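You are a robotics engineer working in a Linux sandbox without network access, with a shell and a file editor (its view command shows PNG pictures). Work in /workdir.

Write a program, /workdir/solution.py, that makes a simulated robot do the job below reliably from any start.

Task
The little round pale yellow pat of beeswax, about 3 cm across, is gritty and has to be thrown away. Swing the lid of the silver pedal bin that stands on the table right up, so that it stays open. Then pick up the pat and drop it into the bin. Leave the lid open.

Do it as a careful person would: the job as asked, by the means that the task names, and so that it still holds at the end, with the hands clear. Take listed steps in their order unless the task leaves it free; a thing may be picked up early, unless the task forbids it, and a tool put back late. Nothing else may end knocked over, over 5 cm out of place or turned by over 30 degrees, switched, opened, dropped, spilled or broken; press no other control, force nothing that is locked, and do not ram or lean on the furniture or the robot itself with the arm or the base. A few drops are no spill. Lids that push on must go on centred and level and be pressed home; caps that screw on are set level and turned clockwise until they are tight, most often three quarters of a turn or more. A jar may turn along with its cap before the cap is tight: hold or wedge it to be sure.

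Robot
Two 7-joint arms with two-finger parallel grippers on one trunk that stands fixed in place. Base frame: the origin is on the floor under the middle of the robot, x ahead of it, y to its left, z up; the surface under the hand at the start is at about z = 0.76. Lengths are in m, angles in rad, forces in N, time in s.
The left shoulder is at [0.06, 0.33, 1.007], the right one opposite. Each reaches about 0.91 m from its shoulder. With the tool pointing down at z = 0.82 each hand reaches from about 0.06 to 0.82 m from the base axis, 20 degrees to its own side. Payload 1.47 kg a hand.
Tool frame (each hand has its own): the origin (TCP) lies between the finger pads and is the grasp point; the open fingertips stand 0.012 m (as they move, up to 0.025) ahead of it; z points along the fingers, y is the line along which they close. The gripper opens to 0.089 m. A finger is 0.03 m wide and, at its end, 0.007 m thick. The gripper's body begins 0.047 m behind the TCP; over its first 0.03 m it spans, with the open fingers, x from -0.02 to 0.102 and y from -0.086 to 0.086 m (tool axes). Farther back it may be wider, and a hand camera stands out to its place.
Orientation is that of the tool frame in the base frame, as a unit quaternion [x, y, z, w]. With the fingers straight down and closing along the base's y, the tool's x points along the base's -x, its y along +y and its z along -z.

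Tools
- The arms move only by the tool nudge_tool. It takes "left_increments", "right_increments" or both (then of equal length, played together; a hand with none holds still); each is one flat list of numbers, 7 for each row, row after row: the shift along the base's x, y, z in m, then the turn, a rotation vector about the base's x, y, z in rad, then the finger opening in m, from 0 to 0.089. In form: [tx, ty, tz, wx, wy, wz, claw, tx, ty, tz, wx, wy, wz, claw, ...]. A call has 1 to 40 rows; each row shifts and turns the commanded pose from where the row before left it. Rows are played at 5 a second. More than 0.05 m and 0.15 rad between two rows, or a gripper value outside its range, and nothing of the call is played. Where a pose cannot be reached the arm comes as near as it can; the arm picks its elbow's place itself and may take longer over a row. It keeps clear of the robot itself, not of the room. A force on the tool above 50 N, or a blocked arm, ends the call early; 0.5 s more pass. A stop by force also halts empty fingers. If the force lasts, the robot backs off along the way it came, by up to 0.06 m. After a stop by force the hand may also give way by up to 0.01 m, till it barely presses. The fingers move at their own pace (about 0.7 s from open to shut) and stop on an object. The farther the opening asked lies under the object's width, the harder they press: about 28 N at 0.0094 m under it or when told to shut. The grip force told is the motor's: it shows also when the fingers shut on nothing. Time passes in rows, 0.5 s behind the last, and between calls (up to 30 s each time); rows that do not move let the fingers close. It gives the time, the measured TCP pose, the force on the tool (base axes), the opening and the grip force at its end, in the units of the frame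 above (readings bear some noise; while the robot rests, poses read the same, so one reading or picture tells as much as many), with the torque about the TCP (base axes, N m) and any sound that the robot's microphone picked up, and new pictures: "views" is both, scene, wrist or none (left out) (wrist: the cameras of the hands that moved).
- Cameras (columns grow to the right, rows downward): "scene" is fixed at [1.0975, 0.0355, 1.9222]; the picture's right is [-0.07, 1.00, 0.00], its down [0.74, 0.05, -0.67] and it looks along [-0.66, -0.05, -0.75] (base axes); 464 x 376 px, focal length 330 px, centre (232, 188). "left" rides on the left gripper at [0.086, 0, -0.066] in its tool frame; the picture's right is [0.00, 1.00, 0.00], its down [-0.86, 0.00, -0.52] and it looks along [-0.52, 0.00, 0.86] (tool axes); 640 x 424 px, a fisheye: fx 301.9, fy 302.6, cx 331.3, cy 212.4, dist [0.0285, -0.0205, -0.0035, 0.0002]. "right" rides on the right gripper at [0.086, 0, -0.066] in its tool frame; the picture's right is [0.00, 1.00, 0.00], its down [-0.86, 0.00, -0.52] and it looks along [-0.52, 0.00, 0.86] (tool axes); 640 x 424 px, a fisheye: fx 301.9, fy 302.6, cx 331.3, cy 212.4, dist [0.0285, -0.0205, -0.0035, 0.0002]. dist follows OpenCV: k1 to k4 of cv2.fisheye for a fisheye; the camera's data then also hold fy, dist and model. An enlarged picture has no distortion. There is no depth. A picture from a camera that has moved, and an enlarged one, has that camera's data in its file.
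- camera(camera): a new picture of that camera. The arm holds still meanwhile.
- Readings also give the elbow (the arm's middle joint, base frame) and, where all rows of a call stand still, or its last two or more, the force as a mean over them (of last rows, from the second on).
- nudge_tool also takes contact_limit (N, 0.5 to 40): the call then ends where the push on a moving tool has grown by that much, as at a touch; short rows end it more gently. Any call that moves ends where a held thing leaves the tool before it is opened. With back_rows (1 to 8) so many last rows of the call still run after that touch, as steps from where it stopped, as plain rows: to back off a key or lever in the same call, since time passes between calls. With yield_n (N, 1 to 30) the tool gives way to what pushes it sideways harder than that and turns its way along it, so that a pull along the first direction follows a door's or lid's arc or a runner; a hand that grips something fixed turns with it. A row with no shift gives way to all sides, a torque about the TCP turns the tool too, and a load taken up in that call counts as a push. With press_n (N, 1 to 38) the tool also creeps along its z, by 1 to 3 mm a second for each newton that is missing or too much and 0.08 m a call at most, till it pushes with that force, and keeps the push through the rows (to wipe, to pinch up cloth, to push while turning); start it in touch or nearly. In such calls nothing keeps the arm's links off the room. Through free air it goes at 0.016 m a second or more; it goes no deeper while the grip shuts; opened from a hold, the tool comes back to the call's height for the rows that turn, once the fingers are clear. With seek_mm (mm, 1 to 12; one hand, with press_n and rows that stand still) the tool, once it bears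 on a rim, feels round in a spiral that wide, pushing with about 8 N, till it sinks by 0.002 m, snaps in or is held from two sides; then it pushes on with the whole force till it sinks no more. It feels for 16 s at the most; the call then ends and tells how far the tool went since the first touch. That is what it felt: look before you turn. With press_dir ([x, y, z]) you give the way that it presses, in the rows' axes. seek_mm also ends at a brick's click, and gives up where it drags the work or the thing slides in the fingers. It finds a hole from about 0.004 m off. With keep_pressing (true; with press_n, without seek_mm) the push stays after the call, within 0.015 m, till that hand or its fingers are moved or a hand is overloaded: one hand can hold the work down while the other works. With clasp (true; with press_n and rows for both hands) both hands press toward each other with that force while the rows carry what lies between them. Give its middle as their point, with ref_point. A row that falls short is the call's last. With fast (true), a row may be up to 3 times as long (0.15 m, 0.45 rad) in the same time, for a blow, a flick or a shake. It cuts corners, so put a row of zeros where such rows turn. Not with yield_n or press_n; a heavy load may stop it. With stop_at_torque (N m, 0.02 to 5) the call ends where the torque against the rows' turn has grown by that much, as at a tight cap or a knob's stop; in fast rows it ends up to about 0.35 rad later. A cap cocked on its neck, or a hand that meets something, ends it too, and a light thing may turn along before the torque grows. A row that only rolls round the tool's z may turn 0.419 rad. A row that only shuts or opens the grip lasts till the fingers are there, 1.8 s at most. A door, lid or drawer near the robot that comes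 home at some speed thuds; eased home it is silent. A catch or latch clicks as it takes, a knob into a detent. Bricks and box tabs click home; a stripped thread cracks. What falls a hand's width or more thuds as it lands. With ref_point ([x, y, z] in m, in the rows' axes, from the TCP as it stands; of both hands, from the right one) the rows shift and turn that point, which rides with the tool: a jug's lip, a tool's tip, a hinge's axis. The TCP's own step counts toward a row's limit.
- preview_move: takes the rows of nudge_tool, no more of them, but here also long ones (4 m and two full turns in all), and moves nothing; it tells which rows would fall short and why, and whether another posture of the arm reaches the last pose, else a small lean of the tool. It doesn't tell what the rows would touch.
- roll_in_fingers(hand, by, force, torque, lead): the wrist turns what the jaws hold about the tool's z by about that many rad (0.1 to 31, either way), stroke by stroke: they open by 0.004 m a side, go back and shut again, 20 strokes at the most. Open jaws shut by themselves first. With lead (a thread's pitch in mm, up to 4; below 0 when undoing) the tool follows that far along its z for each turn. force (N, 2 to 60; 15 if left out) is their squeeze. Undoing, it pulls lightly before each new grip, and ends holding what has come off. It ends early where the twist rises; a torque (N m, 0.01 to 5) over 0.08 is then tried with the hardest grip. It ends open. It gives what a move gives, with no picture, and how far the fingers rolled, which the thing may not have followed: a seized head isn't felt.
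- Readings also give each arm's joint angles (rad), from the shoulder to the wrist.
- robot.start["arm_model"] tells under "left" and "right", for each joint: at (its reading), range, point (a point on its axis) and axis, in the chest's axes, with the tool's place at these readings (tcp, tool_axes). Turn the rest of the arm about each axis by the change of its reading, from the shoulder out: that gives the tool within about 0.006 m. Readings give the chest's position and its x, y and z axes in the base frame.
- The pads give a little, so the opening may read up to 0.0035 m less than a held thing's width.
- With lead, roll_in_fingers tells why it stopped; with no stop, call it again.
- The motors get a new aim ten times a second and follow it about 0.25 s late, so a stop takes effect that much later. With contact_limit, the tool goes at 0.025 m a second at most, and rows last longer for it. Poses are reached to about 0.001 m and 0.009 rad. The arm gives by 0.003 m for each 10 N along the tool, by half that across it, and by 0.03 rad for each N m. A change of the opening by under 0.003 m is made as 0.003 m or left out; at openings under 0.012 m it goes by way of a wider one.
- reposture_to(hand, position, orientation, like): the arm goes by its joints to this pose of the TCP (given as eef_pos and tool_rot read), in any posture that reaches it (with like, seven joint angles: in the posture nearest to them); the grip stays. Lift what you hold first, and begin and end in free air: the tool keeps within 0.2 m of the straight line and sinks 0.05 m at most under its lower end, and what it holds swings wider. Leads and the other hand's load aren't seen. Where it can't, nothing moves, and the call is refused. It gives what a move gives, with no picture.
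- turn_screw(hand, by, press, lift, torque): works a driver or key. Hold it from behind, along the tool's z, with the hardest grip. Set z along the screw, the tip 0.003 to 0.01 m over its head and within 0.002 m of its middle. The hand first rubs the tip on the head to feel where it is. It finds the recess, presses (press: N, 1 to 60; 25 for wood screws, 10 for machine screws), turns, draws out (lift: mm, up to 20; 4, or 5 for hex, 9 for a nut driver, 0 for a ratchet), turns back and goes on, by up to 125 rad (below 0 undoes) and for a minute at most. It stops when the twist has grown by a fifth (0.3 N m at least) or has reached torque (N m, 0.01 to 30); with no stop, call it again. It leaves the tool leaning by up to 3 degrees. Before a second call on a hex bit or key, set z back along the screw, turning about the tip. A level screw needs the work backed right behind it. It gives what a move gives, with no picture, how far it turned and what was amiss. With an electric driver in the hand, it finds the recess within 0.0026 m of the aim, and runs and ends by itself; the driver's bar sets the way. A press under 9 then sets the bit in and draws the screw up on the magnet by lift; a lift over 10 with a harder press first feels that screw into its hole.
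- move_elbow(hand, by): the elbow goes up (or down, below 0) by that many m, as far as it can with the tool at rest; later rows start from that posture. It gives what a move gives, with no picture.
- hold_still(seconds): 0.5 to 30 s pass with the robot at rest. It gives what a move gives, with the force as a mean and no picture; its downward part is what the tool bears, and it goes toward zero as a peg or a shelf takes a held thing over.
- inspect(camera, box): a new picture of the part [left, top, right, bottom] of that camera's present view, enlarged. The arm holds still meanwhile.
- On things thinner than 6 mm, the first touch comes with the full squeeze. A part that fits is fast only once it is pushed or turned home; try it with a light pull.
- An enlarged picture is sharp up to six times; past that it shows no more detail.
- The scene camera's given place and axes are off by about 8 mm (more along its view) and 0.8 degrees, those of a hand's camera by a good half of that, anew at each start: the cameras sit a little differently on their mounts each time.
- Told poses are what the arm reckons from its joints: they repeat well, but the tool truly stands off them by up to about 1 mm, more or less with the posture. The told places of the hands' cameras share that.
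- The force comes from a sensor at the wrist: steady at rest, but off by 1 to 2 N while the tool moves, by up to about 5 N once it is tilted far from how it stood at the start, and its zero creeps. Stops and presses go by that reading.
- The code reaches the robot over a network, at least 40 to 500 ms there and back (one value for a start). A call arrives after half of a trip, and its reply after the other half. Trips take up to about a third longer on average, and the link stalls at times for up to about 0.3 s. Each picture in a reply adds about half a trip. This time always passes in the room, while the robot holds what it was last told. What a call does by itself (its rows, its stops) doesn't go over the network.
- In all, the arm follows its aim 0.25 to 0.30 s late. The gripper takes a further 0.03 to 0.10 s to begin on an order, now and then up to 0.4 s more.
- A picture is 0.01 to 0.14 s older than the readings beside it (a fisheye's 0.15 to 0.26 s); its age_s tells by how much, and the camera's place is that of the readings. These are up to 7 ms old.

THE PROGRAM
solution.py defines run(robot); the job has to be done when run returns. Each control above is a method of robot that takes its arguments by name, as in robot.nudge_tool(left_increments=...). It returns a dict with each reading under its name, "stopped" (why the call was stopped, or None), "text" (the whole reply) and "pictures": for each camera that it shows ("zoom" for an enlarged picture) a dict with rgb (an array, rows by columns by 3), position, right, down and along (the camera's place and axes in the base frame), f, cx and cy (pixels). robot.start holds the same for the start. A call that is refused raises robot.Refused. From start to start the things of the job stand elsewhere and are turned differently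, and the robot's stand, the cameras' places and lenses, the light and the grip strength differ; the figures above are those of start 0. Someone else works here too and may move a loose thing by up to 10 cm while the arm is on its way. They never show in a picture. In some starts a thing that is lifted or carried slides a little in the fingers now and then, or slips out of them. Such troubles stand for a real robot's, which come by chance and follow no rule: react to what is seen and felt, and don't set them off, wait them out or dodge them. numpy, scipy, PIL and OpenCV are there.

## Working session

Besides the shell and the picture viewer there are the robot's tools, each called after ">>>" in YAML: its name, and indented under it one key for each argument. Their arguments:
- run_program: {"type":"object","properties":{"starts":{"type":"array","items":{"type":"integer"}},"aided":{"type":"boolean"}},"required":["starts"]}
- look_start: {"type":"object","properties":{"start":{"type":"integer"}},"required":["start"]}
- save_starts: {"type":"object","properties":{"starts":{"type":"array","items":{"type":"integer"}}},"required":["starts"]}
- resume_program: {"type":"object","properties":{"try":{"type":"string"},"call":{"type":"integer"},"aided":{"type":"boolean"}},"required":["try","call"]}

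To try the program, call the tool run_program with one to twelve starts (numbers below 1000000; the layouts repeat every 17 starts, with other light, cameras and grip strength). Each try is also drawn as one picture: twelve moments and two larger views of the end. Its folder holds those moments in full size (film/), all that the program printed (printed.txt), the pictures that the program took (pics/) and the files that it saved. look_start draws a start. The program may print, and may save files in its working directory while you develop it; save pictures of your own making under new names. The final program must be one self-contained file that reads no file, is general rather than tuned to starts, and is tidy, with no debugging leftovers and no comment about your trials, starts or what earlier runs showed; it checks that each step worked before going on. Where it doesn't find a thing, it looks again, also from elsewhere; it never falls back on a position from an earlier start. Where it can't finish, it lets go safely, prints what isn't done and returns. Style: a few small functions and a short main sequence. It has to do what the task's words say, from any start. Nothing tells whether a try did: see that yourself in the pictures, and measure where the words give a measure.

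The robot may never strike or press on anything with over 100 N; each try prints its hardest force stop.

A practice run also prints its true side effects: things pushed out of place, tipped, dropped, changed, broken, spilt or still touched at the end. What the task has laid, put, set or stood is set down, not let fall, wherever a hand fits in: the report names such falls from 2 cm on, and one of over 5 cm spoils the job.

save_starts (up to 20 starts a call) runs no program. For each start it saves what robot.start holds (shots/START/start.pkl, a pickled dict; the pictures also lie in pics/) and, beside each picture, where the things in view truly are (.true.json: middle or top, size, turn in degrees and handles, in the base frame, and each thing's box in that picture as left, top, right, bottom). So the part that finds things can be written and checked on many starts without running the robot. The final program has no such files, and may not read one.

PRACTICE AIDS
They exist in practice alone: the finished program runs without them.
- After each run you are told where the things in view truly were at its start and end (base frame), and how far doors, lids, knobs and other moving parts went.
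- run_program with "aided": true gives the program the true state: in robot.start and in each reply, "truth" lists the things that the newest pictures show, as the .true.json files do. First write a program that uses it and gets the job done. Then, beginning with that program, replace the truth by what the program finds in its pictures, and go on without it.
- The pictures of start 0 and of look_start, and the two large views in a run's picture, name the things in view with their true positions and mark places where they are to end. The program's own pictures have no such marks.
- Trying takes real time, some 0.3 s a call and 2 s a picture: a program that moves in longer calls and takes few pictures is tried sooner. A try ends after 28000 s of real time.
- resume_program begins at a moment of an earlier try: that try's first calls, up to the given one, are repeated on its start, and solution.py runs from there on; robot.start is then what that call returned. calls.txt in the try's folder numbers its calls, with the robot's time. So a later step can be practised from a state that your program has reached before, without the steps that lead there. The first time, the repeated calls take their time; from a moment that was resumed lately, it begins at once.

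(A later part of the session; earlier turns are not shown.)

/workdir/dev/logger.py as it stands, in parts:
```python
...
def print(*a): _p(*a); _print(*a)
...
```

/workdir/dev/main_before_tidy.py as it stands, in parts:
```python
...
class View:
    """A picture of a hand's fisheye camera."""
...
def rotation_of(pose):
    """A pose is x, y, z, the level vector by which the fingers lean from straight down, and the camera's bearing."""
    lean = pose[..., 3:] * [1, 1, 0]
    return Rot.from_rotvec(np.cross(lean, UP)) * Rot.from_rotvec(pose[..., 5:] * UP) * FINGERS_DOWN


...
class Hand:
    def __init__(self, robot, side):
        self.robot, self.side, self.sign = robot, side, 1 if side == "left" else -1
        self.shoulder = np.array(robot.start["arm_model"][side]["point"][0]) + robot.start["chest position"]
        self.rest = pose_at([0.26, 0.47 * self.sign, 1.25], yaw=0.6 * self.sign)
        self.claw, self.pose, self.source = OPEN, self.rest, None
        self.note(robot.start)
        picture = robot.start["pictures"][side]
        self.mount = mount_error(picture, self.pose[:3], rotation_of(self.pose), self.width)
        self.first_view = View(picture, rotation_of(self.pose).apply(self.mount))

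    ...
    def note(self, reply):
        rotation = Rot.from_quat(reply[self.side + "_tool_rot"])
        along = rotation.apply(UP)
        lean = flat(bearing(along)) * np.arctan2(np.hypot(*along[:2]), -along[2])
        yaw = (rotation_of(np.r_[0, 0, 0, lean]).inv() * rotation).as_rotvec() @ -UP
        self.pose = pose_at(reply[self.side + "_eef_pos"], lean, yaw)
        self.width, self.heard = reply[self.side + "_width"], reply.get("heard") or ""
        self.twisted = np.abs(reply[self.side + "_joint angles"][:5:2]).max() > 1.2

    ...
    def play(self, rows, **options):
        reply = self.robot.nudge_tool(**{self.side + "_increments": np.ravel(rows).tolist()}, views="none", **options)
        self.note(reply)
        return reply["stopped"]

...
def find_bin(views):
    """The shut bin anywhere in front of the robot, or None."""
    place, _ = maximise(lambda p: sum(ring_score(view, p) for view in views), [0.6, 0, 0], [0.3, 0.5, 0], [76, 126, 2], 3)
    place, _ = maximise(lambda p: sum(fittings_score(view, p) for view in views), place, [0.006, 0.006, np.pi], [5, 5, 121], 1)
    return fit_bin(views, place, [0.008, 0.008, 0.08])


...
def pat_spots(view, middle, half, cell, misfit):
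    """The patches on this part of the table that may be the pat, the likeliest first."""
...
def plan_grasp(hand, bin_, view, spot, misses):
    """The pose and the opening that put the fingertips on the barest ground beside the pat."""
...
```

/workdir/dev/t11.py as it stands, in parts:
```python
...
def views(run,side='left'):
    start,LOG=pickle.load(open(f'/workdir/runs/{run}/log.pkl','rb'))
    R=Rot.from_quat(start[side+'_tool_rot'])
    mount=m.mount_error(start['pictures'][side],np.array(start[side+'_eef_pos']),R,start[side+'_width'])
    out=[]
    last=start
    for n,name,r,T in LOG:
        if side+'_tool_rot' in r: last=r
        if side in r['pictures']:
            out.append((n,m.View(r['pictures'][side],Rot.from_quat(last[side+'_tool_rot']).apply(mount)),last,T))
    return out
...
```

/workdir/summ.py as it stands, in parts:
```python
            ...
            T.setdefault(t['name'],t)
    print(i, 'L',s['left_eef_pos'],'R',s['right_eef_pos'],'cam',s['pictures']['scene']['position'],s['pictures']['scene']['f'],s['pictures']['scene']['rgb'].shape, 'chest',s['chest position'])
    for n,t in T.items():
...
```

View /workdir/runs/020_start206/film.png

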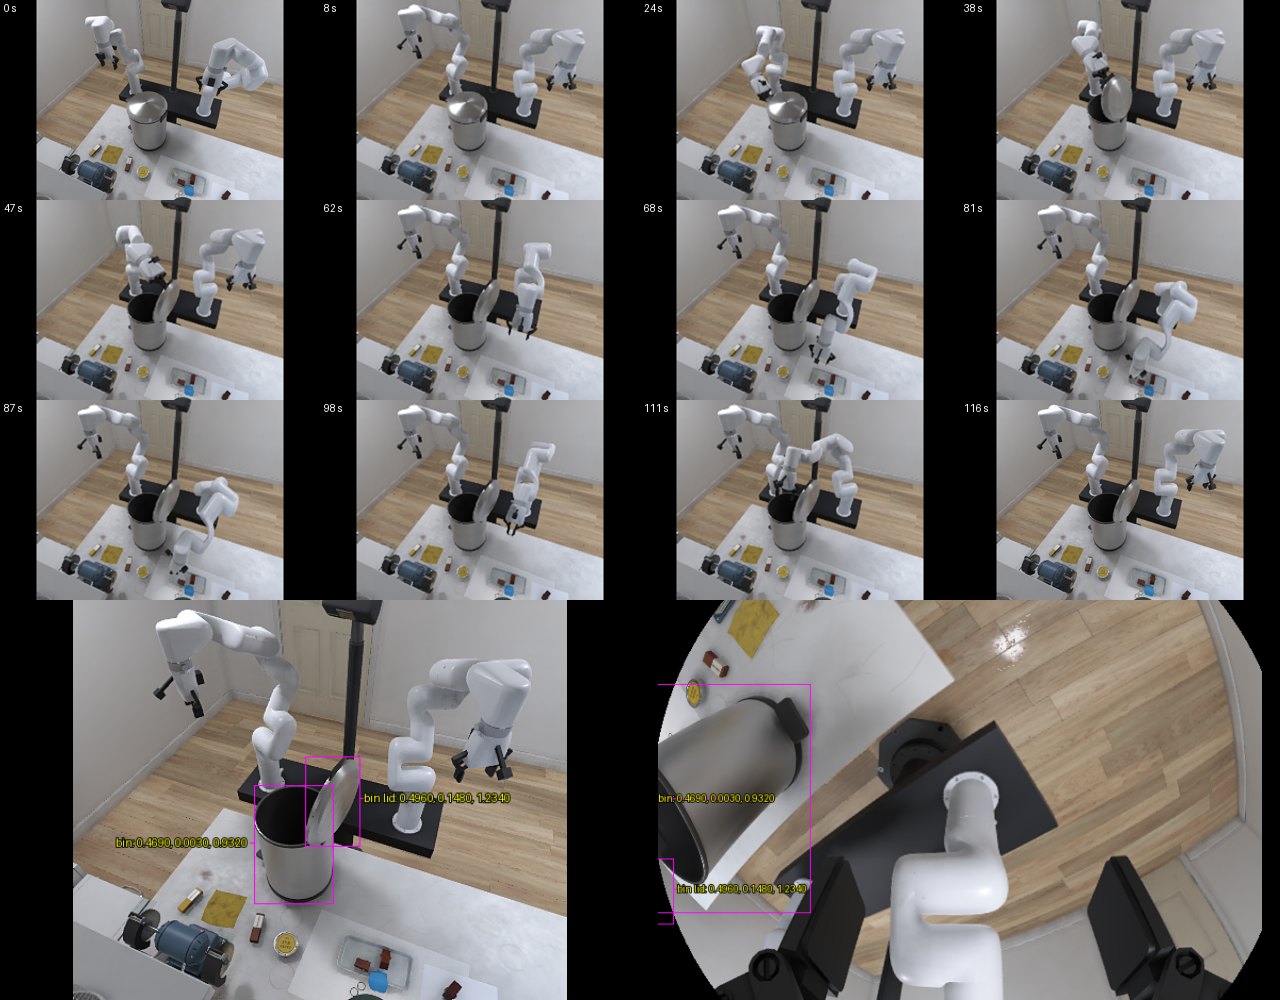

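View /workdir/runs/020_start209/film.png

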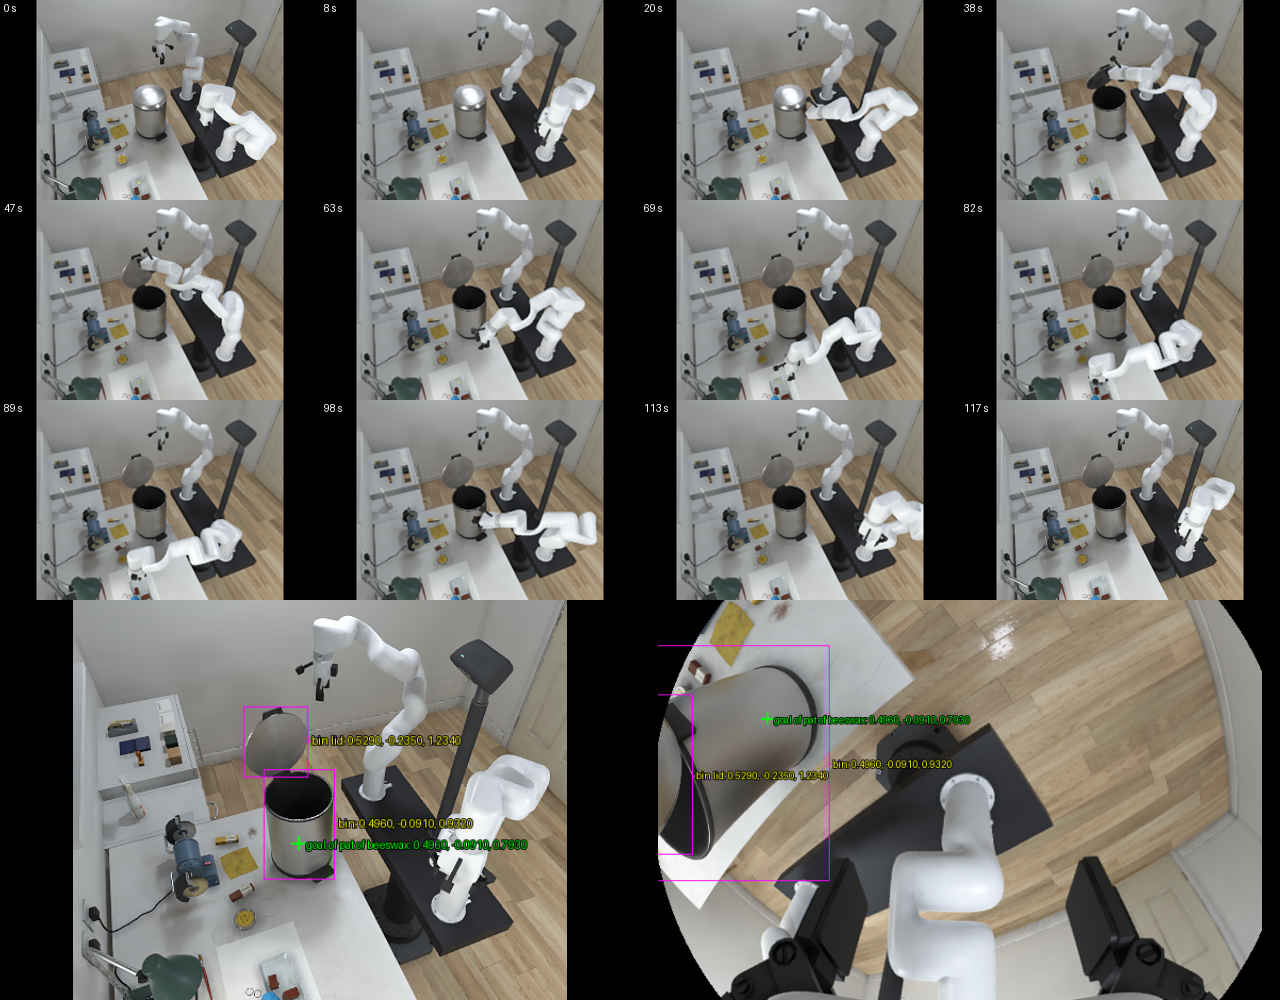

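>>> run_program:
  starts: [212,213,214,215,216,217,218,219,220,221,222,223]
  aided: false

```text
start 212: the program ran to its end; ended at 104 s after 43 calls; force stops 0; side effects: none; picture: runs/021_start212/film.png
truly, at the start (base frame, m): bin lid middle [0.492, -0.108, 1.123], turned to -0.0 degrees (shut 0.0, open 94.0); pat of beeswax middle [0.719, 0.223, 0.769], turned -125.0 degrees; bin middle [0.493, -0.109, 0.932], turned -133.0 degrees
truly, at the end (base frame, m): bin lid middle [0.601, -0.21, 1.234], turned to 94.0 degrees (shut 0.0, open 94.0); pat of beeswax middle [0.485, -0.109, 0.788], turned 0.0 degrees; bin middle [0.493, -0.109, 0.932], turned -133.0 degrees
truly, parts that move: bin lid turns from 0 (shut) to 94 (open) degrees: -0 at the start, -0 to 94 on the way, 94 at the end; bin pedal turns from 0 (shut) to 6 (open) degrees: -0 at the start, -0 to -0 on the way, -0 at the end
Done: the lid is up and the pat is in the bin.

start 213: the program ran to its end; ended at 108 s after 42 calls; force stops 0; side effects: none; picture: runs/021_start213/film.png
truly, at the start (base frame, m): bin lid middle [0.517, -0.055, 1.123], turned to -0.0 degrees (shut 0.0, open 94.0); pat of beeswax middle [0.719, 0.223, 0.769], turned -125.0 degrees; bin middle [0.517, -0.054, 0.932], turned -12.0 degrees
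truly, at the end (base frame, m): bin lid middle [0.547, 0.091, 1.234], turned to 94.0 degrees (shut 0.0, open 94.0); pat of beeswax middle [0.592, -0.071, 0.788], turned -175.0 degrees; bin middle [0.517, -0.054, 0.932], turned -12.0 degrees
truly, parts that move: bin lid turns from 0 (shut) to 94 (open) degrees: -0 at the start, -0 to 94 on the way, 94 at the end; bin pedal turns from 0 (shut) to 6 (open) degrees: -0 at the start, -0 to -0 on the way, -0 at the end; left eye shield of the buffer turns from 0 (shut) to 95 (open) degrees: -0 at the start, -0 to -0 on the way, -0 at the end
Done: the lid is up and the pat is in the bin.

start 214: the program ran to its end; ended at 112 s after 42 calls; force stops 0; side effects: none; picture: runs/021_start214/film.png
truly, at the start (base frame, m): bin lid middle [0.495, -0.118, 1.123], turned to -0.0 degrees (shut 0.0, open 94.0); pat of beeswax middle [0.719, 0.323, 0.769], turned -125.0 degrees; bin middle [0.496, -0.117, 0.932], turned -35.0 degrees; bin pedal middle [0.411, -0.24, 0.799], turned to -0.0 degrees (shut 0.0, open 6.0)
truly, at the end (base frame, m): bin lid middle [0.58, 0.005, 1.234], turned to 94.0 degrees (shut 0.0, open 94.0); pat of beeswax middle [0.543, -0.165, 0.788], turned -23.0 degrees; bin middle [0.496, -0.117, 0.932], turned -35.0 degrees
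truly, parts that move: bin lid turns from 0 (shut) to 94 (open) degrees: -0 at the start, -0 to 94 on the way, 94 at the end; bin pedal turns from 0 (shut) to 6 (open) degrees: -0 at the start, -0 to -0 on the way, -0 at the end; left eye shield of the buffer turns from 0 (shut) to 95 (open) degrees: -0 at the start, -0 to -0 on the way, -0 at the end
Done: the lid is up and the pat is in the bin.

start 215: the program ran to its end; ended at 120 s after 43 calls; force stops 0; side effects: none; picture: runs/021_start215/film.png
truly, at the start (base frame, m): bin lid middle [0.526, -0.096, 1.123], turned to -0.0 degrees (shut 0.0, open 94.0); pat of beeswax middle [0.769, 0.123, 0.769], turned -125.0 degrees; bin middle [0.526, -0.095, 0.932], turned -18.0 degrees
truly, at the end (base frame, m): bin lid middle [0.572, 0.046, 1.234], turned to 94.0 degrees (shut 0.0, open 94.0); pat of beeswax middle [0.604, -0.141, 0.788], turned 149.0 degrees; bin middle [0.526, -0.095, 0.932], turned -18.0 degrees
truly, parts that move: bin lid turns from 0 (shut) to 94 (open) degrees: -0 at the start, -0 to 94 on the way, 94 at the end; bin pedal turns from 0 (shut) to 6 (open) degrees: -0 at the start, -0 to -0 on the way, -0 at the end
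Done: the lid is up and the pat is in the bin.

start 216: the program ran to its end; ended at 116 s after 43 calls; force stops 0; side effects: none; picture: runs/021_start216/film.png
truly, at the start (base frame, m): bin lid middle [0.471, -0.133, 1.123], turned to -0.0 degrees (shut 0.0, open 94.0); pat of beeswax middle [0.719, 0.223, 0.769], turned -125.0 degrees; bin middle [0.472, -0.132, 0.932], turned -49.0 degrees; bin pedal middle [0.358, -0.23, 0.799], turned to -0.0 degrees (shut 0.0, open 6.0)
truly, at the end (base frame, m): bin lid middle [0.584, -0.035, 1.234], turned to 94.0 degrees (shut 0.0, open 94.0); pat of beeswax middle [0.5, -0.226, 0.794], turned 88.0 degrees; bin middle [0.472, -0.132, 0.932], turned -49.0 degrees
truly, parts that move: bin lid turns from 0 (shut) to 94 (open) degrees: -0 at the start, -0 to 94 on the way, 94 at the end; bin pedal turns from 0 (shut) to 6 (open) degrees: -0 at the start, -0 to -0 on the way, -0 at the end
Done: the lid is up and the pat is in the bin.

start 217: the program ran to its end; ended at 106 s after 43 calls; force stops 0; side effects: none; picture: runs/021_start217/film.png
truly, at the start (base frame, m): bin lid middle [0.503, -0.124, 1.123], turned to -0.0 degrees (shut 0.0, open 94.0); pat of beeswax middle [0.719, 0.223, 0.769], turned -125.0 degrees; bin middle [0.504, -0.125, 0.932], turned -121.0 degrees
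truly, at the end (base frame, m): bin lid middle [0.631, -0.201, 1.234], turned to 94.0 degrees (shut 0.0, open 94.0); pat of beeswax middle [0.581, -0.177, 0.788], turned 150.0 degrees; bin middle [0.504, -0.125, 0.932], turned -121.0 degrees
truly, parts that move: bin lid turns from 0 (shut) to 94 (open) degrees: -0 at the start, -0 to 94 on the way, 94 at the end; bin pedal turns from 0 (shut) to 6 (open) degrees: -0 at the start, -0 to -0 on the way, -0 at the end
Done: the lid is up and the pat is in the bin.

start 218: the program ran to its end; ended at 117 s after 42 calls; force stops 0; side effects: none; picture: runs/021_start218/film.png
truly, at the start (base frame, m): bin lid middle [0.491, -0.065, 1.123], turned to -0.0 degrees (shut 0.0, open 94.0); pat of beeswax middle [0.719, 0.223, 0.769], turned -125.0 degrees; bin middle [0.491, -0.064, 0.932], turned -16.0 degrees
truly, at the end (base frame, m): bin lid middle [0.532, 0.078, 1.234], turned to 94.0 degrees (shut 0.0, open 94.0); pat of beeswax middle [0.574, -0.021, 0.788], turned -102.0 degrees; bin middle [0.491, -0.064, 0.932], turned -16.0 degrees
truly, parts that move: bin lid turns from 0 (shut) to 94 (open) degrees: -0 at the start, -0 to 94 on the way, 94 at the end; bin pedal turns from 0 (shut) to 6 (open) degrees: -0 at the start, -0 to -0 on the way, -0 at the end
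Done: the lid is up and the pat is in the bin.

start 219: the program ran to its end; ended at 105 s after 43 calls; force stops 0; side effects: none; picture: runs/021_start219/film.png
truly, at the start (base frame, m): bin lid middle [0.55, -0.062, 1.123], turned to -0.0 degrees (shut 0.0, open 94.0); pat of beeswax middle [0.769, 0.273, 0.769], turned -125.0 degrees; bin middle [0.551, -0.062, 0.932], turned -92.0 degrees
truly, at the end (base frame, m): bin lid middle [0.699, -0.066, 1.234], turned to 94.0 degrees (shut 0.0, open 94.0); pat of beeswax middle [0.548, -0.072, 0.788], turned -37.0 degrees; bin middle [0.551, -0.062, 0.932], turned -92.0 degrees
truly, parts that move: bin lid turns from 0 (shut) to 94 (open) degrees: -0 at the start, -0 to 94 on the way, 94 at the end; bin pedal turns from 0 (shut) to 6 (open) degrees: -0 at the start, -0 to -0 on the way, -0 at the end
Done: the lid is up and the pat is in the bin.

start 220: the program ran to its end; ended at 110 s after 43 calls; force stops 0; side effects: none; picture: runs/021_start220/film.png
truly, at the start (base frame, m): bin lid middle [0.521, -0.075, 1.123], turned to -0.0 degrees (shut 0.0, open 94.0); pat of beeswax middle [0.769, 0.173, 0.769], turned -125.0 degrees; bin middle [0.522, -0.075, 0.932], turned -110.0 degrees
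truly, at the end (base frame, m): bin lid middle [0.661, -0.127, 1.234], turned to 94.0 degrees (shut 0.0, open 94.0); pat of beeswax middle [0.53, -0.145, 0.788], turned 11.0 degrees; bin middle [0.522, -0.075, 0.932], turned -111.0 degrees
truly, parts that move: bin lid turns from 0 (shut) to 94 (open) degrees: -0 at the start, -0 to 94 on the way, 94 at the end; bin pedal turns from 0 (shut) to 6 (open) degrees: -0 at the start, -0 to -0 on the way, -0 at the end
Done: the lid is up and the pat is in the bin.

start 221: the program ran to its end; ended at 106 s after 43 calls; force stops 0; side effects: none; picture: runs/021_start221/film.png
truly, at the start (base frame, m): bin lid middle [0.508, -0.119, 1.123], turned to -0.0 degrees (shut 0.0, open 94.0); pat of beeswax middle [0.719, 0.173, 0.769], turned -125.0 degrees; bin middle [0.508, -0.12, 0.932], turned -154.0 degrees
truly, at the end (base frame, m): bin lid middle [0.572, -0.253, 1.234], turned to 94.0 degrees (shut 0.0, open 94.0); pat of beeswax middle [0.495, -0.154, 0.788], turned -19.0 degrees; bin middle [0.508, -0.12, 0.932], turned -154.0 degrees
truly, parts that move: bin lid turns from 0 (shut) to 94 (open) degrees: -0 at the start, -0 to 94 on the way, 94 at the end; bin pedal turns from 0 (shut) to 6 (open) degrees: -0 at the start, -0 to -0 on the way, -0 at the end
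Done: the lid is up and the pat is in the bin.

start 222: the program ran to its end; ended at 103 s after 43 calls; force stops 0; side effects: none; picture: runs/021_start222/film.png
truly, at the start (base frame, m): bin lid middle [0.501, -0.1, 1.123], turned to -0.0 degrees (shut 0.0, open 94.0); pat of beeswax middle [0.769, 0.173, 0.769], turned -125.0 degrees; bin middle [0.502, -0.1, 0.932], turned -74.0 degrees
truly, at the end (base frame, m): bin lid middle [0.644, -0.06, 1.234], turned to 94.0 degrees (shut 0.0, open 94.0); pat of beeswax middle [0.585, -0.124, 0.788], turned -73.0 degrees; bin middle [0.502, -0.1, 0.932], turned -74.0 degrees
truly, parts that move: bin lid turns from 0 (shut) to 94 (open) degrees: -0 at the start, -0 to 94 on the way, 94 at the end; bin pedal turns from 0 (shut) to 6 (open) degrees: -0 at the start, -0 to -0 on the way, -0 at the end
Done: the lid is up and the pat is in the bin.

start 223: the program ran to its end; ended at 113 s after 42 calls; force stops 0; side effects: none; picture: runs/021_start223/film.png
truly, at the start (base frame, m): bin lid middle [0.469, 0.002, 1.123], turned to -0.0 degrees (shut 0.0, open 94.0); pat of beeswax middle [0.669, 0.273, 0.769], turned -125.0 degrees; bin middle [0.469, 0.003, 0.932], turned -11.0 degrees
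truly, at the end (base frame, m): bin lid middle [0.497, 0.149, 1.234], turned to 94.0 degrees (shut 0.0, open 94.0); pat of beeswax middle [0.516, -0.033, 0.788], turned 148.0 degrees; bin middle [0.468, 0.003, 0.932], turned -11.0 degrees
truly, parts that move: bin lid turns from 0 (shut) to 94 (open) degrees: -0 at the start, -0 to 94 on the way, 94 at the end; bin pedal turns from 0 (shut) to 6 (open) degrees: -0 at the start, -0 to -0 on the way, -0 at the end; left eye shield of the buffer turns from 0 (shut) to 95 (open) degrees: -0 at the start, -0 to -0 on the way, -0 at the end
Done: the lid is up and the pat is in the bin.
```

>>> run_program:
  starts: [1031,2742,5513,9084,17355,33326,70417,128888,250009,431270,666661,902342]
  aided: false

```text
start 1031: the program ran to its end; ended at 110 s after 42 calls; force stops 0; side effects: none; picture: runs/022_start1031/film.png
truly, at the start (base frame, m): bin lid middle [0.526, -0.096, 1.123], turned to -0.0 degrees (shut 0.0, open 94.0); pat of beeswax middle [0.769, 0.123, 0.769], turned -125.0 degrees; bin middle [0.526, -0.095, 0.932], turned -18.0 degrees
truly, at the end (base frame, m): bin lid middle [0.572, 0.046, 1.234], turned to 94.0 degrees (shut 0.0, open 94.0); pat of beeswax middle [0.593, -0.08, 0.788], turned 24.0 degrees; bin middle [0.526, -0.095, 0.932], turned -18.0 degrees
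truly, parts that move: bin lid turns from 0 (shut) to 94 (open) degrees: -0 at the start, -0 to 94 on the way, 94 at the end; bin pedal turns from 0 (shut) to 6 (open) degrees: -0 at the start, -0 to -0 on the way, -0 at the end
Done: the lid is up and the pat is in the bin.

start 2742: the program ran to its end; ended at 111 s after 43 calls; force stops 0; side effects: none; picture: runs/022_start2742/film.png
truly, at the start (base frame, m): bin lid middle [0.496, -0.09, 1.123], turned to -0.0 degrees (shut 0.0, open 94.0); pat of beeswax middle [0.719, 0.323, 0.769], turned -125.0 degrees; bin middle [0.496, -0.091, 0.932], turned -167.0 degrees
truly, at the end (base frame, m): bin lid middle [0.529, -0.235, 1.234], turned to 94.0 degrees (shut 0.0, open 94.0); pat of beeswax middle [0.506, -0.087, 0.788], turned -48.0 degrees; bin middle [0.496, -0.091, 0.932], turned -167.0 degrees
truly, parts that move: bin lid turns from 0 (shut) to 94 (open) degrees: -0 at the start, -0 to 94 on the way, 94 at the end; bin pedal turns from 0 (shut) to 6 (open) degrees: -0 at the start, -0 to -0 on the way, -0 at the end; left eye shield of the buffer turns from 0 (shut) to 95 (open) degrees: -0 at the start, -0 to -0 on the way, -0 at the end
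Done: the lid is up and the pat is in the bin.

start 5513: the program ran to its end; ended at 106 s after 43 calls; force stops 0; side effects: none; picture: runs/022_start5513/film.png
truly, at the start (base frame, m): bin lid middle [0.496, -0.09, 1.123], turned to -0.0 degrees (shut 0.0, open 94.0); pat of beeswax middle [0.719, 0.323, 0.769], turned -125.0 degrees; bin middle [0.496, -0.091, 0.932], turned -167.0 degrees
truly, at the end (base frame, m): bin lid middle [0.529, -0.235, 1.234], turned to 94.0 degrees (shut 0.0, open 94.0); pat of beeswax middle [0.584, -0.071, 0.788], turned -162.0 degrees; bin middle [0.496, -0.091, 0.932], turned -167.0 degrees
truly, parts that move: bin lid turns from 0 (shut) to 94 (open) degrees: -0 at the start, -0 to 94 on the way, 94 at the end; bin pedal turns from 0 (shut) to 6 (open) degrees: -0 at the start, -0 to -0 on the way, -0 at the end; left eye shield of the buffer turns from 0 (shut) to 95 (open) degrees: -0 at the start, -0 to -0 on the way, -0 at the end
Done: the lid is up and the pat is in the bin.

start 9084: the program ran to its end; ended at 109 s after 43 calls; force stops 0; side effects: none; picture: runs/022_start9084/film.png
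truly, at the start (base frame, m): bin lid middle [0.538, -0.154, 1.123], turned to -0.0 degrees (shut 0.0, open 94.0); pat of beeswax middle [0.769, 0.173, 0.769], turned -125.0 degrees; bin middle [0.539, -0.154, 0.932], turned -108.0 degrees
truly, at the end (base frame, m): bin lid middle [0.681, -0.199, 1.234], turned to 94.0 degrees (shut 0.0, open 94.0); pat of beeswax middle [0.545, -0.141, 0.794], turned 83.0 degrees; bin middle [0.539, -0.155, 0.932], turned -107.0 degrees
truly, parts that move: bin lid turns from 0 (shut) to 94 (open) degrees: -0 at the start, -0 to 94 on the way, 94 at the end; bin pedal turns from 0 (shut) to 6 (open) degrees: -0 at the start, -0 to -0 on the way, -0 at the end
Done: the lid is up and the pat is in the bin.

start 17355: the program ran to its end; ended at 115 s after 43 calls; force stops 0; side effects: none; picture: runs/022_start17355/film.png
truly, at the start (base frame, m): bin lid middle [0.55, -0.062, 1.123], turned to -0.0 degrees (shut 0.0, open 94.0); pat of beeswax middle [0.769, 0.273, 0.769], turned -125.0 degrees; bin middle [0.551, -0.062, 0.932], turned -92.0 degrees
truly, at the end (base frame, m): bin lid middle [0.699, -0.066, 1.234], turned to 94.0 degrees (shut 0.0, open 94.0); pat of beeswax middle [0.583, -0.153, 0.794], turned -76.0 degrees; bin middle [0.551, -0.062, 0.932], turned -92.0 degrees
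truly, parts that move: bin lid turns from 0 (shut) to 94 (open) degrees: -0 at the start, -0 to 94 on the way, 94 at the end; bin pedal turns from 0 (shut) to 6 (open) degrees: -0 at the start, -0 to -0 on the way, -0 at the end
Done: the lid is up and the pat is in the bin.

start 33326: the program ran to its end; ended at 102 s after 43 calls; force stops 0; side effects: none; picture: runs/022_start33326/film.png
truly, at the start (base frame, m): bin lid middle [0.538, -0.154, 1.123], turned to -0.0 degrees (shut 0.0, open 94.0); pat of beeswax middle [0.769, 0.173, 0.769], turned -125.0 degrees; bin middle [0.539, -0.154, 0.932], turned -108.0 degrees
truly, at the end (base frame, m): bin lid middle [0.68, -0.199, 1.234], turned to 94.0 degrees (shut 0.0, open 94.0); pat of beeswax middle [0.61, -0.114, 0.794], turned -157.0 degrees; bin middle [0.539, -0.154, 0.932], turned -108.0 degrees
truly, parts that move: bin lid turns from 0 (shut) to 94 (open) degrees: -0 at the start, -0 to 94 on the way, 94 at the end; bin pedal turns from 0 (shut) to 6 (open) degrees: -0 at the start, -0 to -0 on the way, -0 at the end
Done: the lid is up and the pat is in the bin.

start 70417: the program ran to its end; ended at 120 s after 43 calls; force stops 0; side effects: none; picture: runs/022_start70417/film.png
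truly, at the start (base frame, m): bin lid middle [0.503, -0.109, 1.123], turned to -0.0 degrees (shut 0.0, open 94.0); pat of beeswax middle [0.719, 0.123, 0.769], turned -125.0 degrees; bin middle [0.504, -0.11, 0.932], turned -151.0 degrees
truly, at the end (base frame, m): bin lid middle [0.575, -0.24, 1.234], turned to 94.0 degrees (shut 0.0, open 94.0); pat of beeswax middle [0.524, -0.184, 0.788], turned 91.0 degrees; bin middle [0.504, -0.11, 0.932], turned -151.0 degrees
truly, parts that move: bin lid turns from 0 (shut) to 94 (open) degrees: -0 at the start, -0 to 94 on the way, 94 at the end; bin pedal turns from 0 (shut) to 6 (open) degrees: -0 at the start, -0 to -0 on the way, -0 at the end
Done: the lid is up and the pat is in the bin.

start 128888: the program ran to its end; ended at 109 s after 43 calls; force stops 0; side effects: none; picture: runs/022_start128888/film.png
truly, at the start (base frame, m): bin lid middle [0.526, -0.096, 1.123], turned to -0.0 degrees (shut 0.0, open 94.0); pat of beeswax middle [0.769, 0.123, 0.769], turned -125.0 degrees; bin middle [0.526, -0.095, 0.932], turned -18.0 degrees
truly, at the end (base frame, m): bin lid middle [0.572, 0.046, 1.234], turned to 94.0 degrees (shut 0.0, open 94.0); pat of beeswax middle [0.613, -0.056, 0.794], turned 31.0 degrees; bin middle [0.526, -0.095, 0.932], turned -18.0 degrees
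truly, parts that move: bin lid turns from 0 (shut) to 94 (open) degrees: -0 at the start, -0 to 94 on the way, 94 at the end; bin pedal turns from 0 (shut) to 6 (open) degrees: -0 at the start, -0 to -0 on the way, -0 at the end
Done: the lid is up and the pat is in the bin.

start 250009: the program ran to its end; ended at 116 s after 43 calls; force stops 0; side effects: none; picture: runs/022_start250009/film.png
truly, at the start (base frame, m): bin lid middle [0.474, -0.129, 1.123], turned to -0.0 degrees (shut 0.0, open 94.0); pat of beeswax middle [0.719, 0.323, 0.769], turned -125.0 degrees; bin middle [0.474, -0.13, 0.932], turned -155.0 degrees
truly, at the end (base frame, m): bin lid middle [0.536, -0.264, 1.234], turned to 94.0 degrees (shut 0.0, open 94.0); pat of beeswax middle [0.47, -0.124, 0.788], turned -23.0 degrees; bin middle [0.474, -0.13, 0.932], turned -155.0 degrees
truly, parts that move: bin lid turns from 0 (shut) to 94 (open) degrees: -0 at the start, -0 to 94 on the way, 94 at the end; bin pedal turns from 0 (shut) to 6 (open) degrees: -0 at the start, -0 to -0 on the way, -0 at the end; left eye shield of the buffer turns from 0 (shut) to 95 (open) degrees: -0 at the start, -0 to -0 on the way, -0 at the end
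Done: the lid is up and the pat is in the bin.

start 431270: the program ran to its end; ended at 111 s after 43 calls; force stops 0; side effects: none; picture: runs/022_start431270/film.png
truly, at the start (base frame, m): bin lid middle [0.491, -0.065, 1.123], turned to -0.0 degrees (shut 0.0, open 94.0); pat of beeswax middle [0.719, 0.223, 0.769], turned -125.0 degrees; bin middle [0.491, -0.064, 0.932], turned -16.0 degrees
truly, at the end (base frame, m): bin lid middle [0.532, 0.078, 1.234], turned to 94.0 degrees (shut 0.0, open 94.0); pat of beeswax middle [0.506, -0.076, 0.788], turned 13.0 degrees; bin middle [0.491, -0.064, 0.932], turned -16.0 degrees
truly, parts that move: bin lid turns from 0 (shut) to 94 (open) degrees: -0 at the start, -0 to 94 on the way, 94 at the end; bin pedal turns from 0 (shut) to 6 (open) degrees: -0 at the start, -0 to -0 on the way, -0 at the end
Done: the lid is up and the pat is in the bin.

start 666661: the program ran to its end; ended at 105 s after 43 calls; force stops 0; side effects: none; picture: runs/022_start666661/film.png
truly, at the start (base frame, m): bin lid middle [0.538, -0.154, 1.123], turned to -0.0 degrees (shut 0.0, open 94.0); pat of beeswax middle [0.769, 0.173, 0.769], turned -125.0 degrees; bin middle [0.539, -0.154, 0.932], turned -108.0 degrees
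truly, at the end (base frame, m): bin lid middle [0.68, -0.199, 1.234], turned to 94.0 degrees (shut 0.0, open 94.0); pat of beeswax middle [0.559, -0.142, 0.788], turned 27.0 degrees; bin middle [0.539, -0.155, 0.932], turned -107.0 degrees
truly, parts that move: bin lid turns from 0 (shut) to 94 (open) degrees: -0 at the start, -0 to 94 on the way, 94 at the end; bin pedal turns from 0 (shut) to 6 (open) degrees: -0 at the start, -0 to -0 on the way, -0 at the end
Done: the lid is up and the pat is in the bin.

start 902342: the program ran to its end; ended at 107 s after 43 calls; force stops 0; side effects: none; picture: runs/022_start902342/film.png
truly, at the start (base frame, m): bin lid middle [0.521, -0.075, 1.123], turned to -0.0 degrees (shut 0.0, open 94.0); pat of beeswax middle [0.769, 0.173, 0.769], turned -125.0 degrees; bin middle [0.522, -0.075, 0.932], turned -110.0 degrees
truly, at the end (base frame, m): bin lid middle [0.661, -0.127, 1.234], turned to 94.0 degrees (shut 0.0, open 94.0); pat of beeswax middle [0.524, -0.082, 0.788], turned -12.0 degrees; bin middle [0.522, -0.076, 0.932], turned -110.0 degrees
truly, parts that move: bin lid turns from 0 (shut) to 94 (open) degrees: -0 at the start, -0 to 94 on the way, 94 at the end; bin pedal turns from 0 (shut) to 6 (open) degrees: -0 at the start, -0 to -0 on the way, -0 at the end
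Done: the lid is up and the pat is in the bin.
```

```bash
cd /workdir && export MALLOC_MMAP_THRESHOLD_=1000000000 MALLOC_TRIM_THRESHOLD_=1000000000 OMP_NUM_THREADS=1 && ls runs/022_start1031 && head -c 1500 runs/022_start1031/calls.txt; echo; cat runs/02[0-2]_*/printed.txt | sort | uniq -c; ls runs | grep -E '^01[34]' | head -30; sed -n 1,40p dev/t33.py
```

```text
calls.txt
film
film.png
pics
printed.txt
solution.py
1 3.9 s reposture_to
2 7.7 s reposture_to
3 9.4 s nudge_tool
4 14.3 s nudge_tool
5 15.2 s nudge_tool
6 15.3 s camera
7 17.3 s nudge_tool
8 18.4 s nudge_tool
9 22.4 s nudge_tool
10 35.7 s nudge_tool
11 39.1 s nudge_tool
12 43.8 s nudge_tool
13 45.9 s nudge_tool
14 46.8 s nudge_tool
15 46.9 s camera
16 53.3 s nudge_tool
17 55.0 s nudge_tool
18 58.8 s nudge_tool
19 59.9 s nudge_tool
20 60.8 s nudge_tool
21 60.9 s camera
22 63.7 s nudge_tool
23 64.6 s nudge_tool
24 64.8 s camera
25 70.5 s nudge_tool
26 73.1 s nudge_tool
27 74.0 s nudge_tool
28 74.2 s camera
29 76.1 s nudge_tool
30 78.9 s nudge_tool
31 81.0 s nudge_tool
32 83.0 s nudge_tool
33 83.9 s nudge_tool
34 84.1 s camera
35 92.6 s nudge_tool
36 99.2 s nudge_tool
37 100.0 s nudge_tool
38 100.2 s camera
39 101.6 s nudge_tool
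40 103.3 s nudge_tool
41 104.4 s nudge_tool
42 110.0 s nudge_tool

     36 Done: the lid is up and the pat is in the bin.
013_start0
013_start12
013_start13
013_start15
013_start16
013_start2
013_start6
013_start8
014_start100
014_start101
014_start102
014_start103
014_start104
014_start105
014_start106
014_start107
014_start108
014_start109
014_start110
014_start111
from t11 import *
import glob
R=[];F=[]
class Sp(m.Spot):
    def __init__(s,*a):
        super().__init__(*a); ALL.append(s)
m.Spot=Sp
for run in sorted(glob.glob('runs/0[01]*/log.pkl')):
    run=run.split('/')[1]
    if int(run[:3])<9: continue
    for n,v,r,T in views(run):
        if 'pat of beeswax' not in T: continue
        p=np.array(T['pat of beeswax'][0]); b=np.array(T['bin'][0])
        if r['left_grip_force']>5: continue
        z=v.position[2]; ALL=[]
        if 1.1<z<1.2 and r['left_eef_pos'][2]<1.08: k='survey'; m.pat_spots(v,b*[1,1,0]+[0.1,0.3,0],(0.36,0.42),0.0012)
        elif p[2]>0.78 or p[2]<0.7: continue
        elif 0.93<z<0.98: k='close'; m.pat_spots(v,p,(0.16,0.16),0.0006)
        elif z<0.92: k='near'; m.pat_spots(v,p,(0.1,0.1),0.0005)
        else: continue
        ok=[s for s in ALL if np.linalg.norm(s.middle[:2]-p[:2])<0.02 and 0.7<p[2]<0.78]
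        if 0.7<p[2]<0.78: R.append((k,T['pat of beeswax'][2] in range(30,150),ok[0].traits if ok else None,run,n,p))
        F+=[(k,run,n,s.middle,s.traits,b) for s in ALL if s not in ok]
pickle.dump((R,F),open('/tmp/spots.pkl','wb'))
for k in('survey','close','near'):
    for e in(False,True):
        X=np.array([x[2] for x in R if x[:2]==(k,e) and x[2] is not None]); print(k,e,len(X),[(x[3],x[4],x[5]) for x in R if x[:2]==(k,e) and x[2] is None])
        if len(X): print('   mean',X.mean(0).round(2),'sd',X.std(0).round(2),'\n   min',X.min(0).round(2),'max',X.max(0).round(2))
print(len(F))
```

```bash
cd /workdir && export MALLOC_MMAP_THRESHOLD_=1000000000 MALLOC_TRIM_THRESHOLD_=1000000000 OMP_NUM_THREADS=1 && cat > dev/t40.py <<'EOF'
import pickle, copy, types, numpy as np, sys
def load(path):
    m=types.ModuleType('m'); m.dbg=lambda *a:None
    exec(open(path).read(), m.__dict__); return m
old,new=load('dev/main_before_tidy.py'),load('solution.py')
class R:
    class Refused(Exception): pass
    def __init__(s,start): s.start=start
# 1. old and new grasp planning agree, also after misses
worst=0
for run in ('014_start100','014_start103','014_start107','013_start2'):
    start,log=pickle.load(open(f'runs/{run}/log.pkl','rb'))
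    res=[]
    for m in (old,new):
        h=m.Hand(R(start),'left'); hs=[h,m.Hand(R(start),'right')]
        b=m.find_bin([x.first_view for x in hs]); out=[b.place]
        for n,name,rep,T in log:
            if name=='camera' and 'left' in rep['pictures'] and 0.93<rep['pictures']['left']['position'][2]<0.98:
                h.note(rep); v=m.View(rep['pictures']['left'],m.rotation_of(h.pose).apply(h.mount))
                sp=m.pat_spots(v,np.array(T['pat of beeswax'][0]),(0.16,0.16),0.0006,2.5)[0]
                misses=[]
                for k in range(3):
                    p,c=m.plan_grasp(h,b,v,sp,misses); misses.append(p); out.append(np.r_[p,c])
                break
        res.append(np.concatenate(out))
    worst=max(worst,np.abs(res[0]-res[1]).max()); print(run,len(res[0]),np.abs(res[0]-res[1]).max())
# 2. giving up: a mock robot that follows its rows
from scipy.spatial.transform import Rotation as Rot
class Mock(R):
    def __init__(s,start,blank,refuse_at=None):
        s.start=copy.deepcopy(start); s.state={k:v for k,v in copy.deepcopy(start).items() if k!='pictures'}; s.state['stopped']=None
        s.n=0; s.refuse_at=refuse_at
        if blank:
            for p in s.start['pictures'].values(): p['rgb']=np.full_like(p['rgb'],120)
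    def tick(s):
        s.n+=1
        if s.n==s.refuse_at: raise s.Refused('mock refusal')
    def reposture_to(s,hand,position,orientation,like):
        s.tick(); s.state[hand+'_eef_pos']=position; s.state[hand+'_tool_rot']=orientation; s.state[hand+'_joint angles']=like; return dict(s.state)
    def nudge_tool(s,**k):
        s.tick()
        for h in('left','right'):
            for r in np.reshape(k.get(h+'_increments',[]),(-1,7)):
                assert np.linalg.norm(r[:3])<=0.05 and np.linalg.norm(r[3:6])<=0.15
                s.state[h+'_eef_pos']=list(s.state[h+'_eef_pos']+r[:3]); s.state[h+'_tool_rot']=list((Rot.from_rotvec(r[3:6])*Rot.from_quat(s.state[h+'_tool_rot'])).as_quat()); s.state[h+'_width']=r[6]
        return dict(s.state)
    def camera(s,camera):
        s.tick(); p=dict(s.start['pictures'][camera]); p['rgb']=np.full_like(p['rgb'],120)
        rot=Rot.from_quat(s.state[camera+'_tool_rot']); p['position']=s.state[camera+'_eef_pos']+rot.apply([0.086,0,-0.066])
        p['right'],p['down'],p['along']=rot.apply([[0,1,0],[-0.857,0,-0.515],[-0.515,0,0.857]])
        return {**s.state,'pictures':{camera:p}}
import warnings; warnings.simplefilter('ignore')
for label,mk in (('blank',Mock(start,True)),('blank after start',Mock(start,False)),('refused',Mock(start,False,4))):
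    new.run(mk); print('  ',label,mk.n,'calls')
keep=new.open_lid; new.open_lid=lambda hands,b:b
mk=Mock(start,False); new.run(mk); print('   no pat',mk.n,'calls',np.round(mk.state['left_eef_pos'],2),np.round(mk.state['right_eef_pos'],2))
EOF
time python dev/t40.py
```

```text
Traceback (most recent call last):
  File "/workdir/dev/t40.py", line 19, in <module>
    h.note(rep); v=m.View(rep['pictures']['left'],m.rotation_of(h.pose).apply(h.mount))
    ~~~~~~^^^^^
  File "<string>", line 155, in note
KeyError: 'left_tool_rot'

real	0m1.385s
user	0m1.275s
sys	0m0.100s
```

```bash
cd /workdir && export MALLOC_MMAP_THRESHOLD_=1000000000 MALLOC_TRIM_THRESHOLD_=1000000000 OMP_NUM_THREADS=1 && python - <<'EOF'
s=open('dev/t40.py').read()
s=s.replace("        for n,name,rep,T in log:\n","        for n,name,rep,T in log:\n            if name=='nudge_tool': h.note(rep)\n").replace("h.note(rep); v=","v=")
open('dev/t40.py','w').write(s)
EOF
time python dev/t40.py
```

```text
014_start100 24 0.0
014_start103 24 0.0
014_start107 24 0.0
013_start2 24 0.0
Not done: the lid is not up and the pat is not in the bin (the bin was not found).
   blank 28 calls
Not done: the lid is not up and the pat is not in the bin (the bin was not found).
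   blank after start 34 calls
Not done: the lid is not up and the pat is not in the bin (mock refusal).
   refused 6 calls
Not done: the pat is not seen in the bin (neither hand could find it or bring it there).
   no pat 38 calls [0.26 0.47 1.25] [ 0.26 -0.47  1.25]
real	0m25.374s
user	0m25.138s
sys	0m0.204s
```

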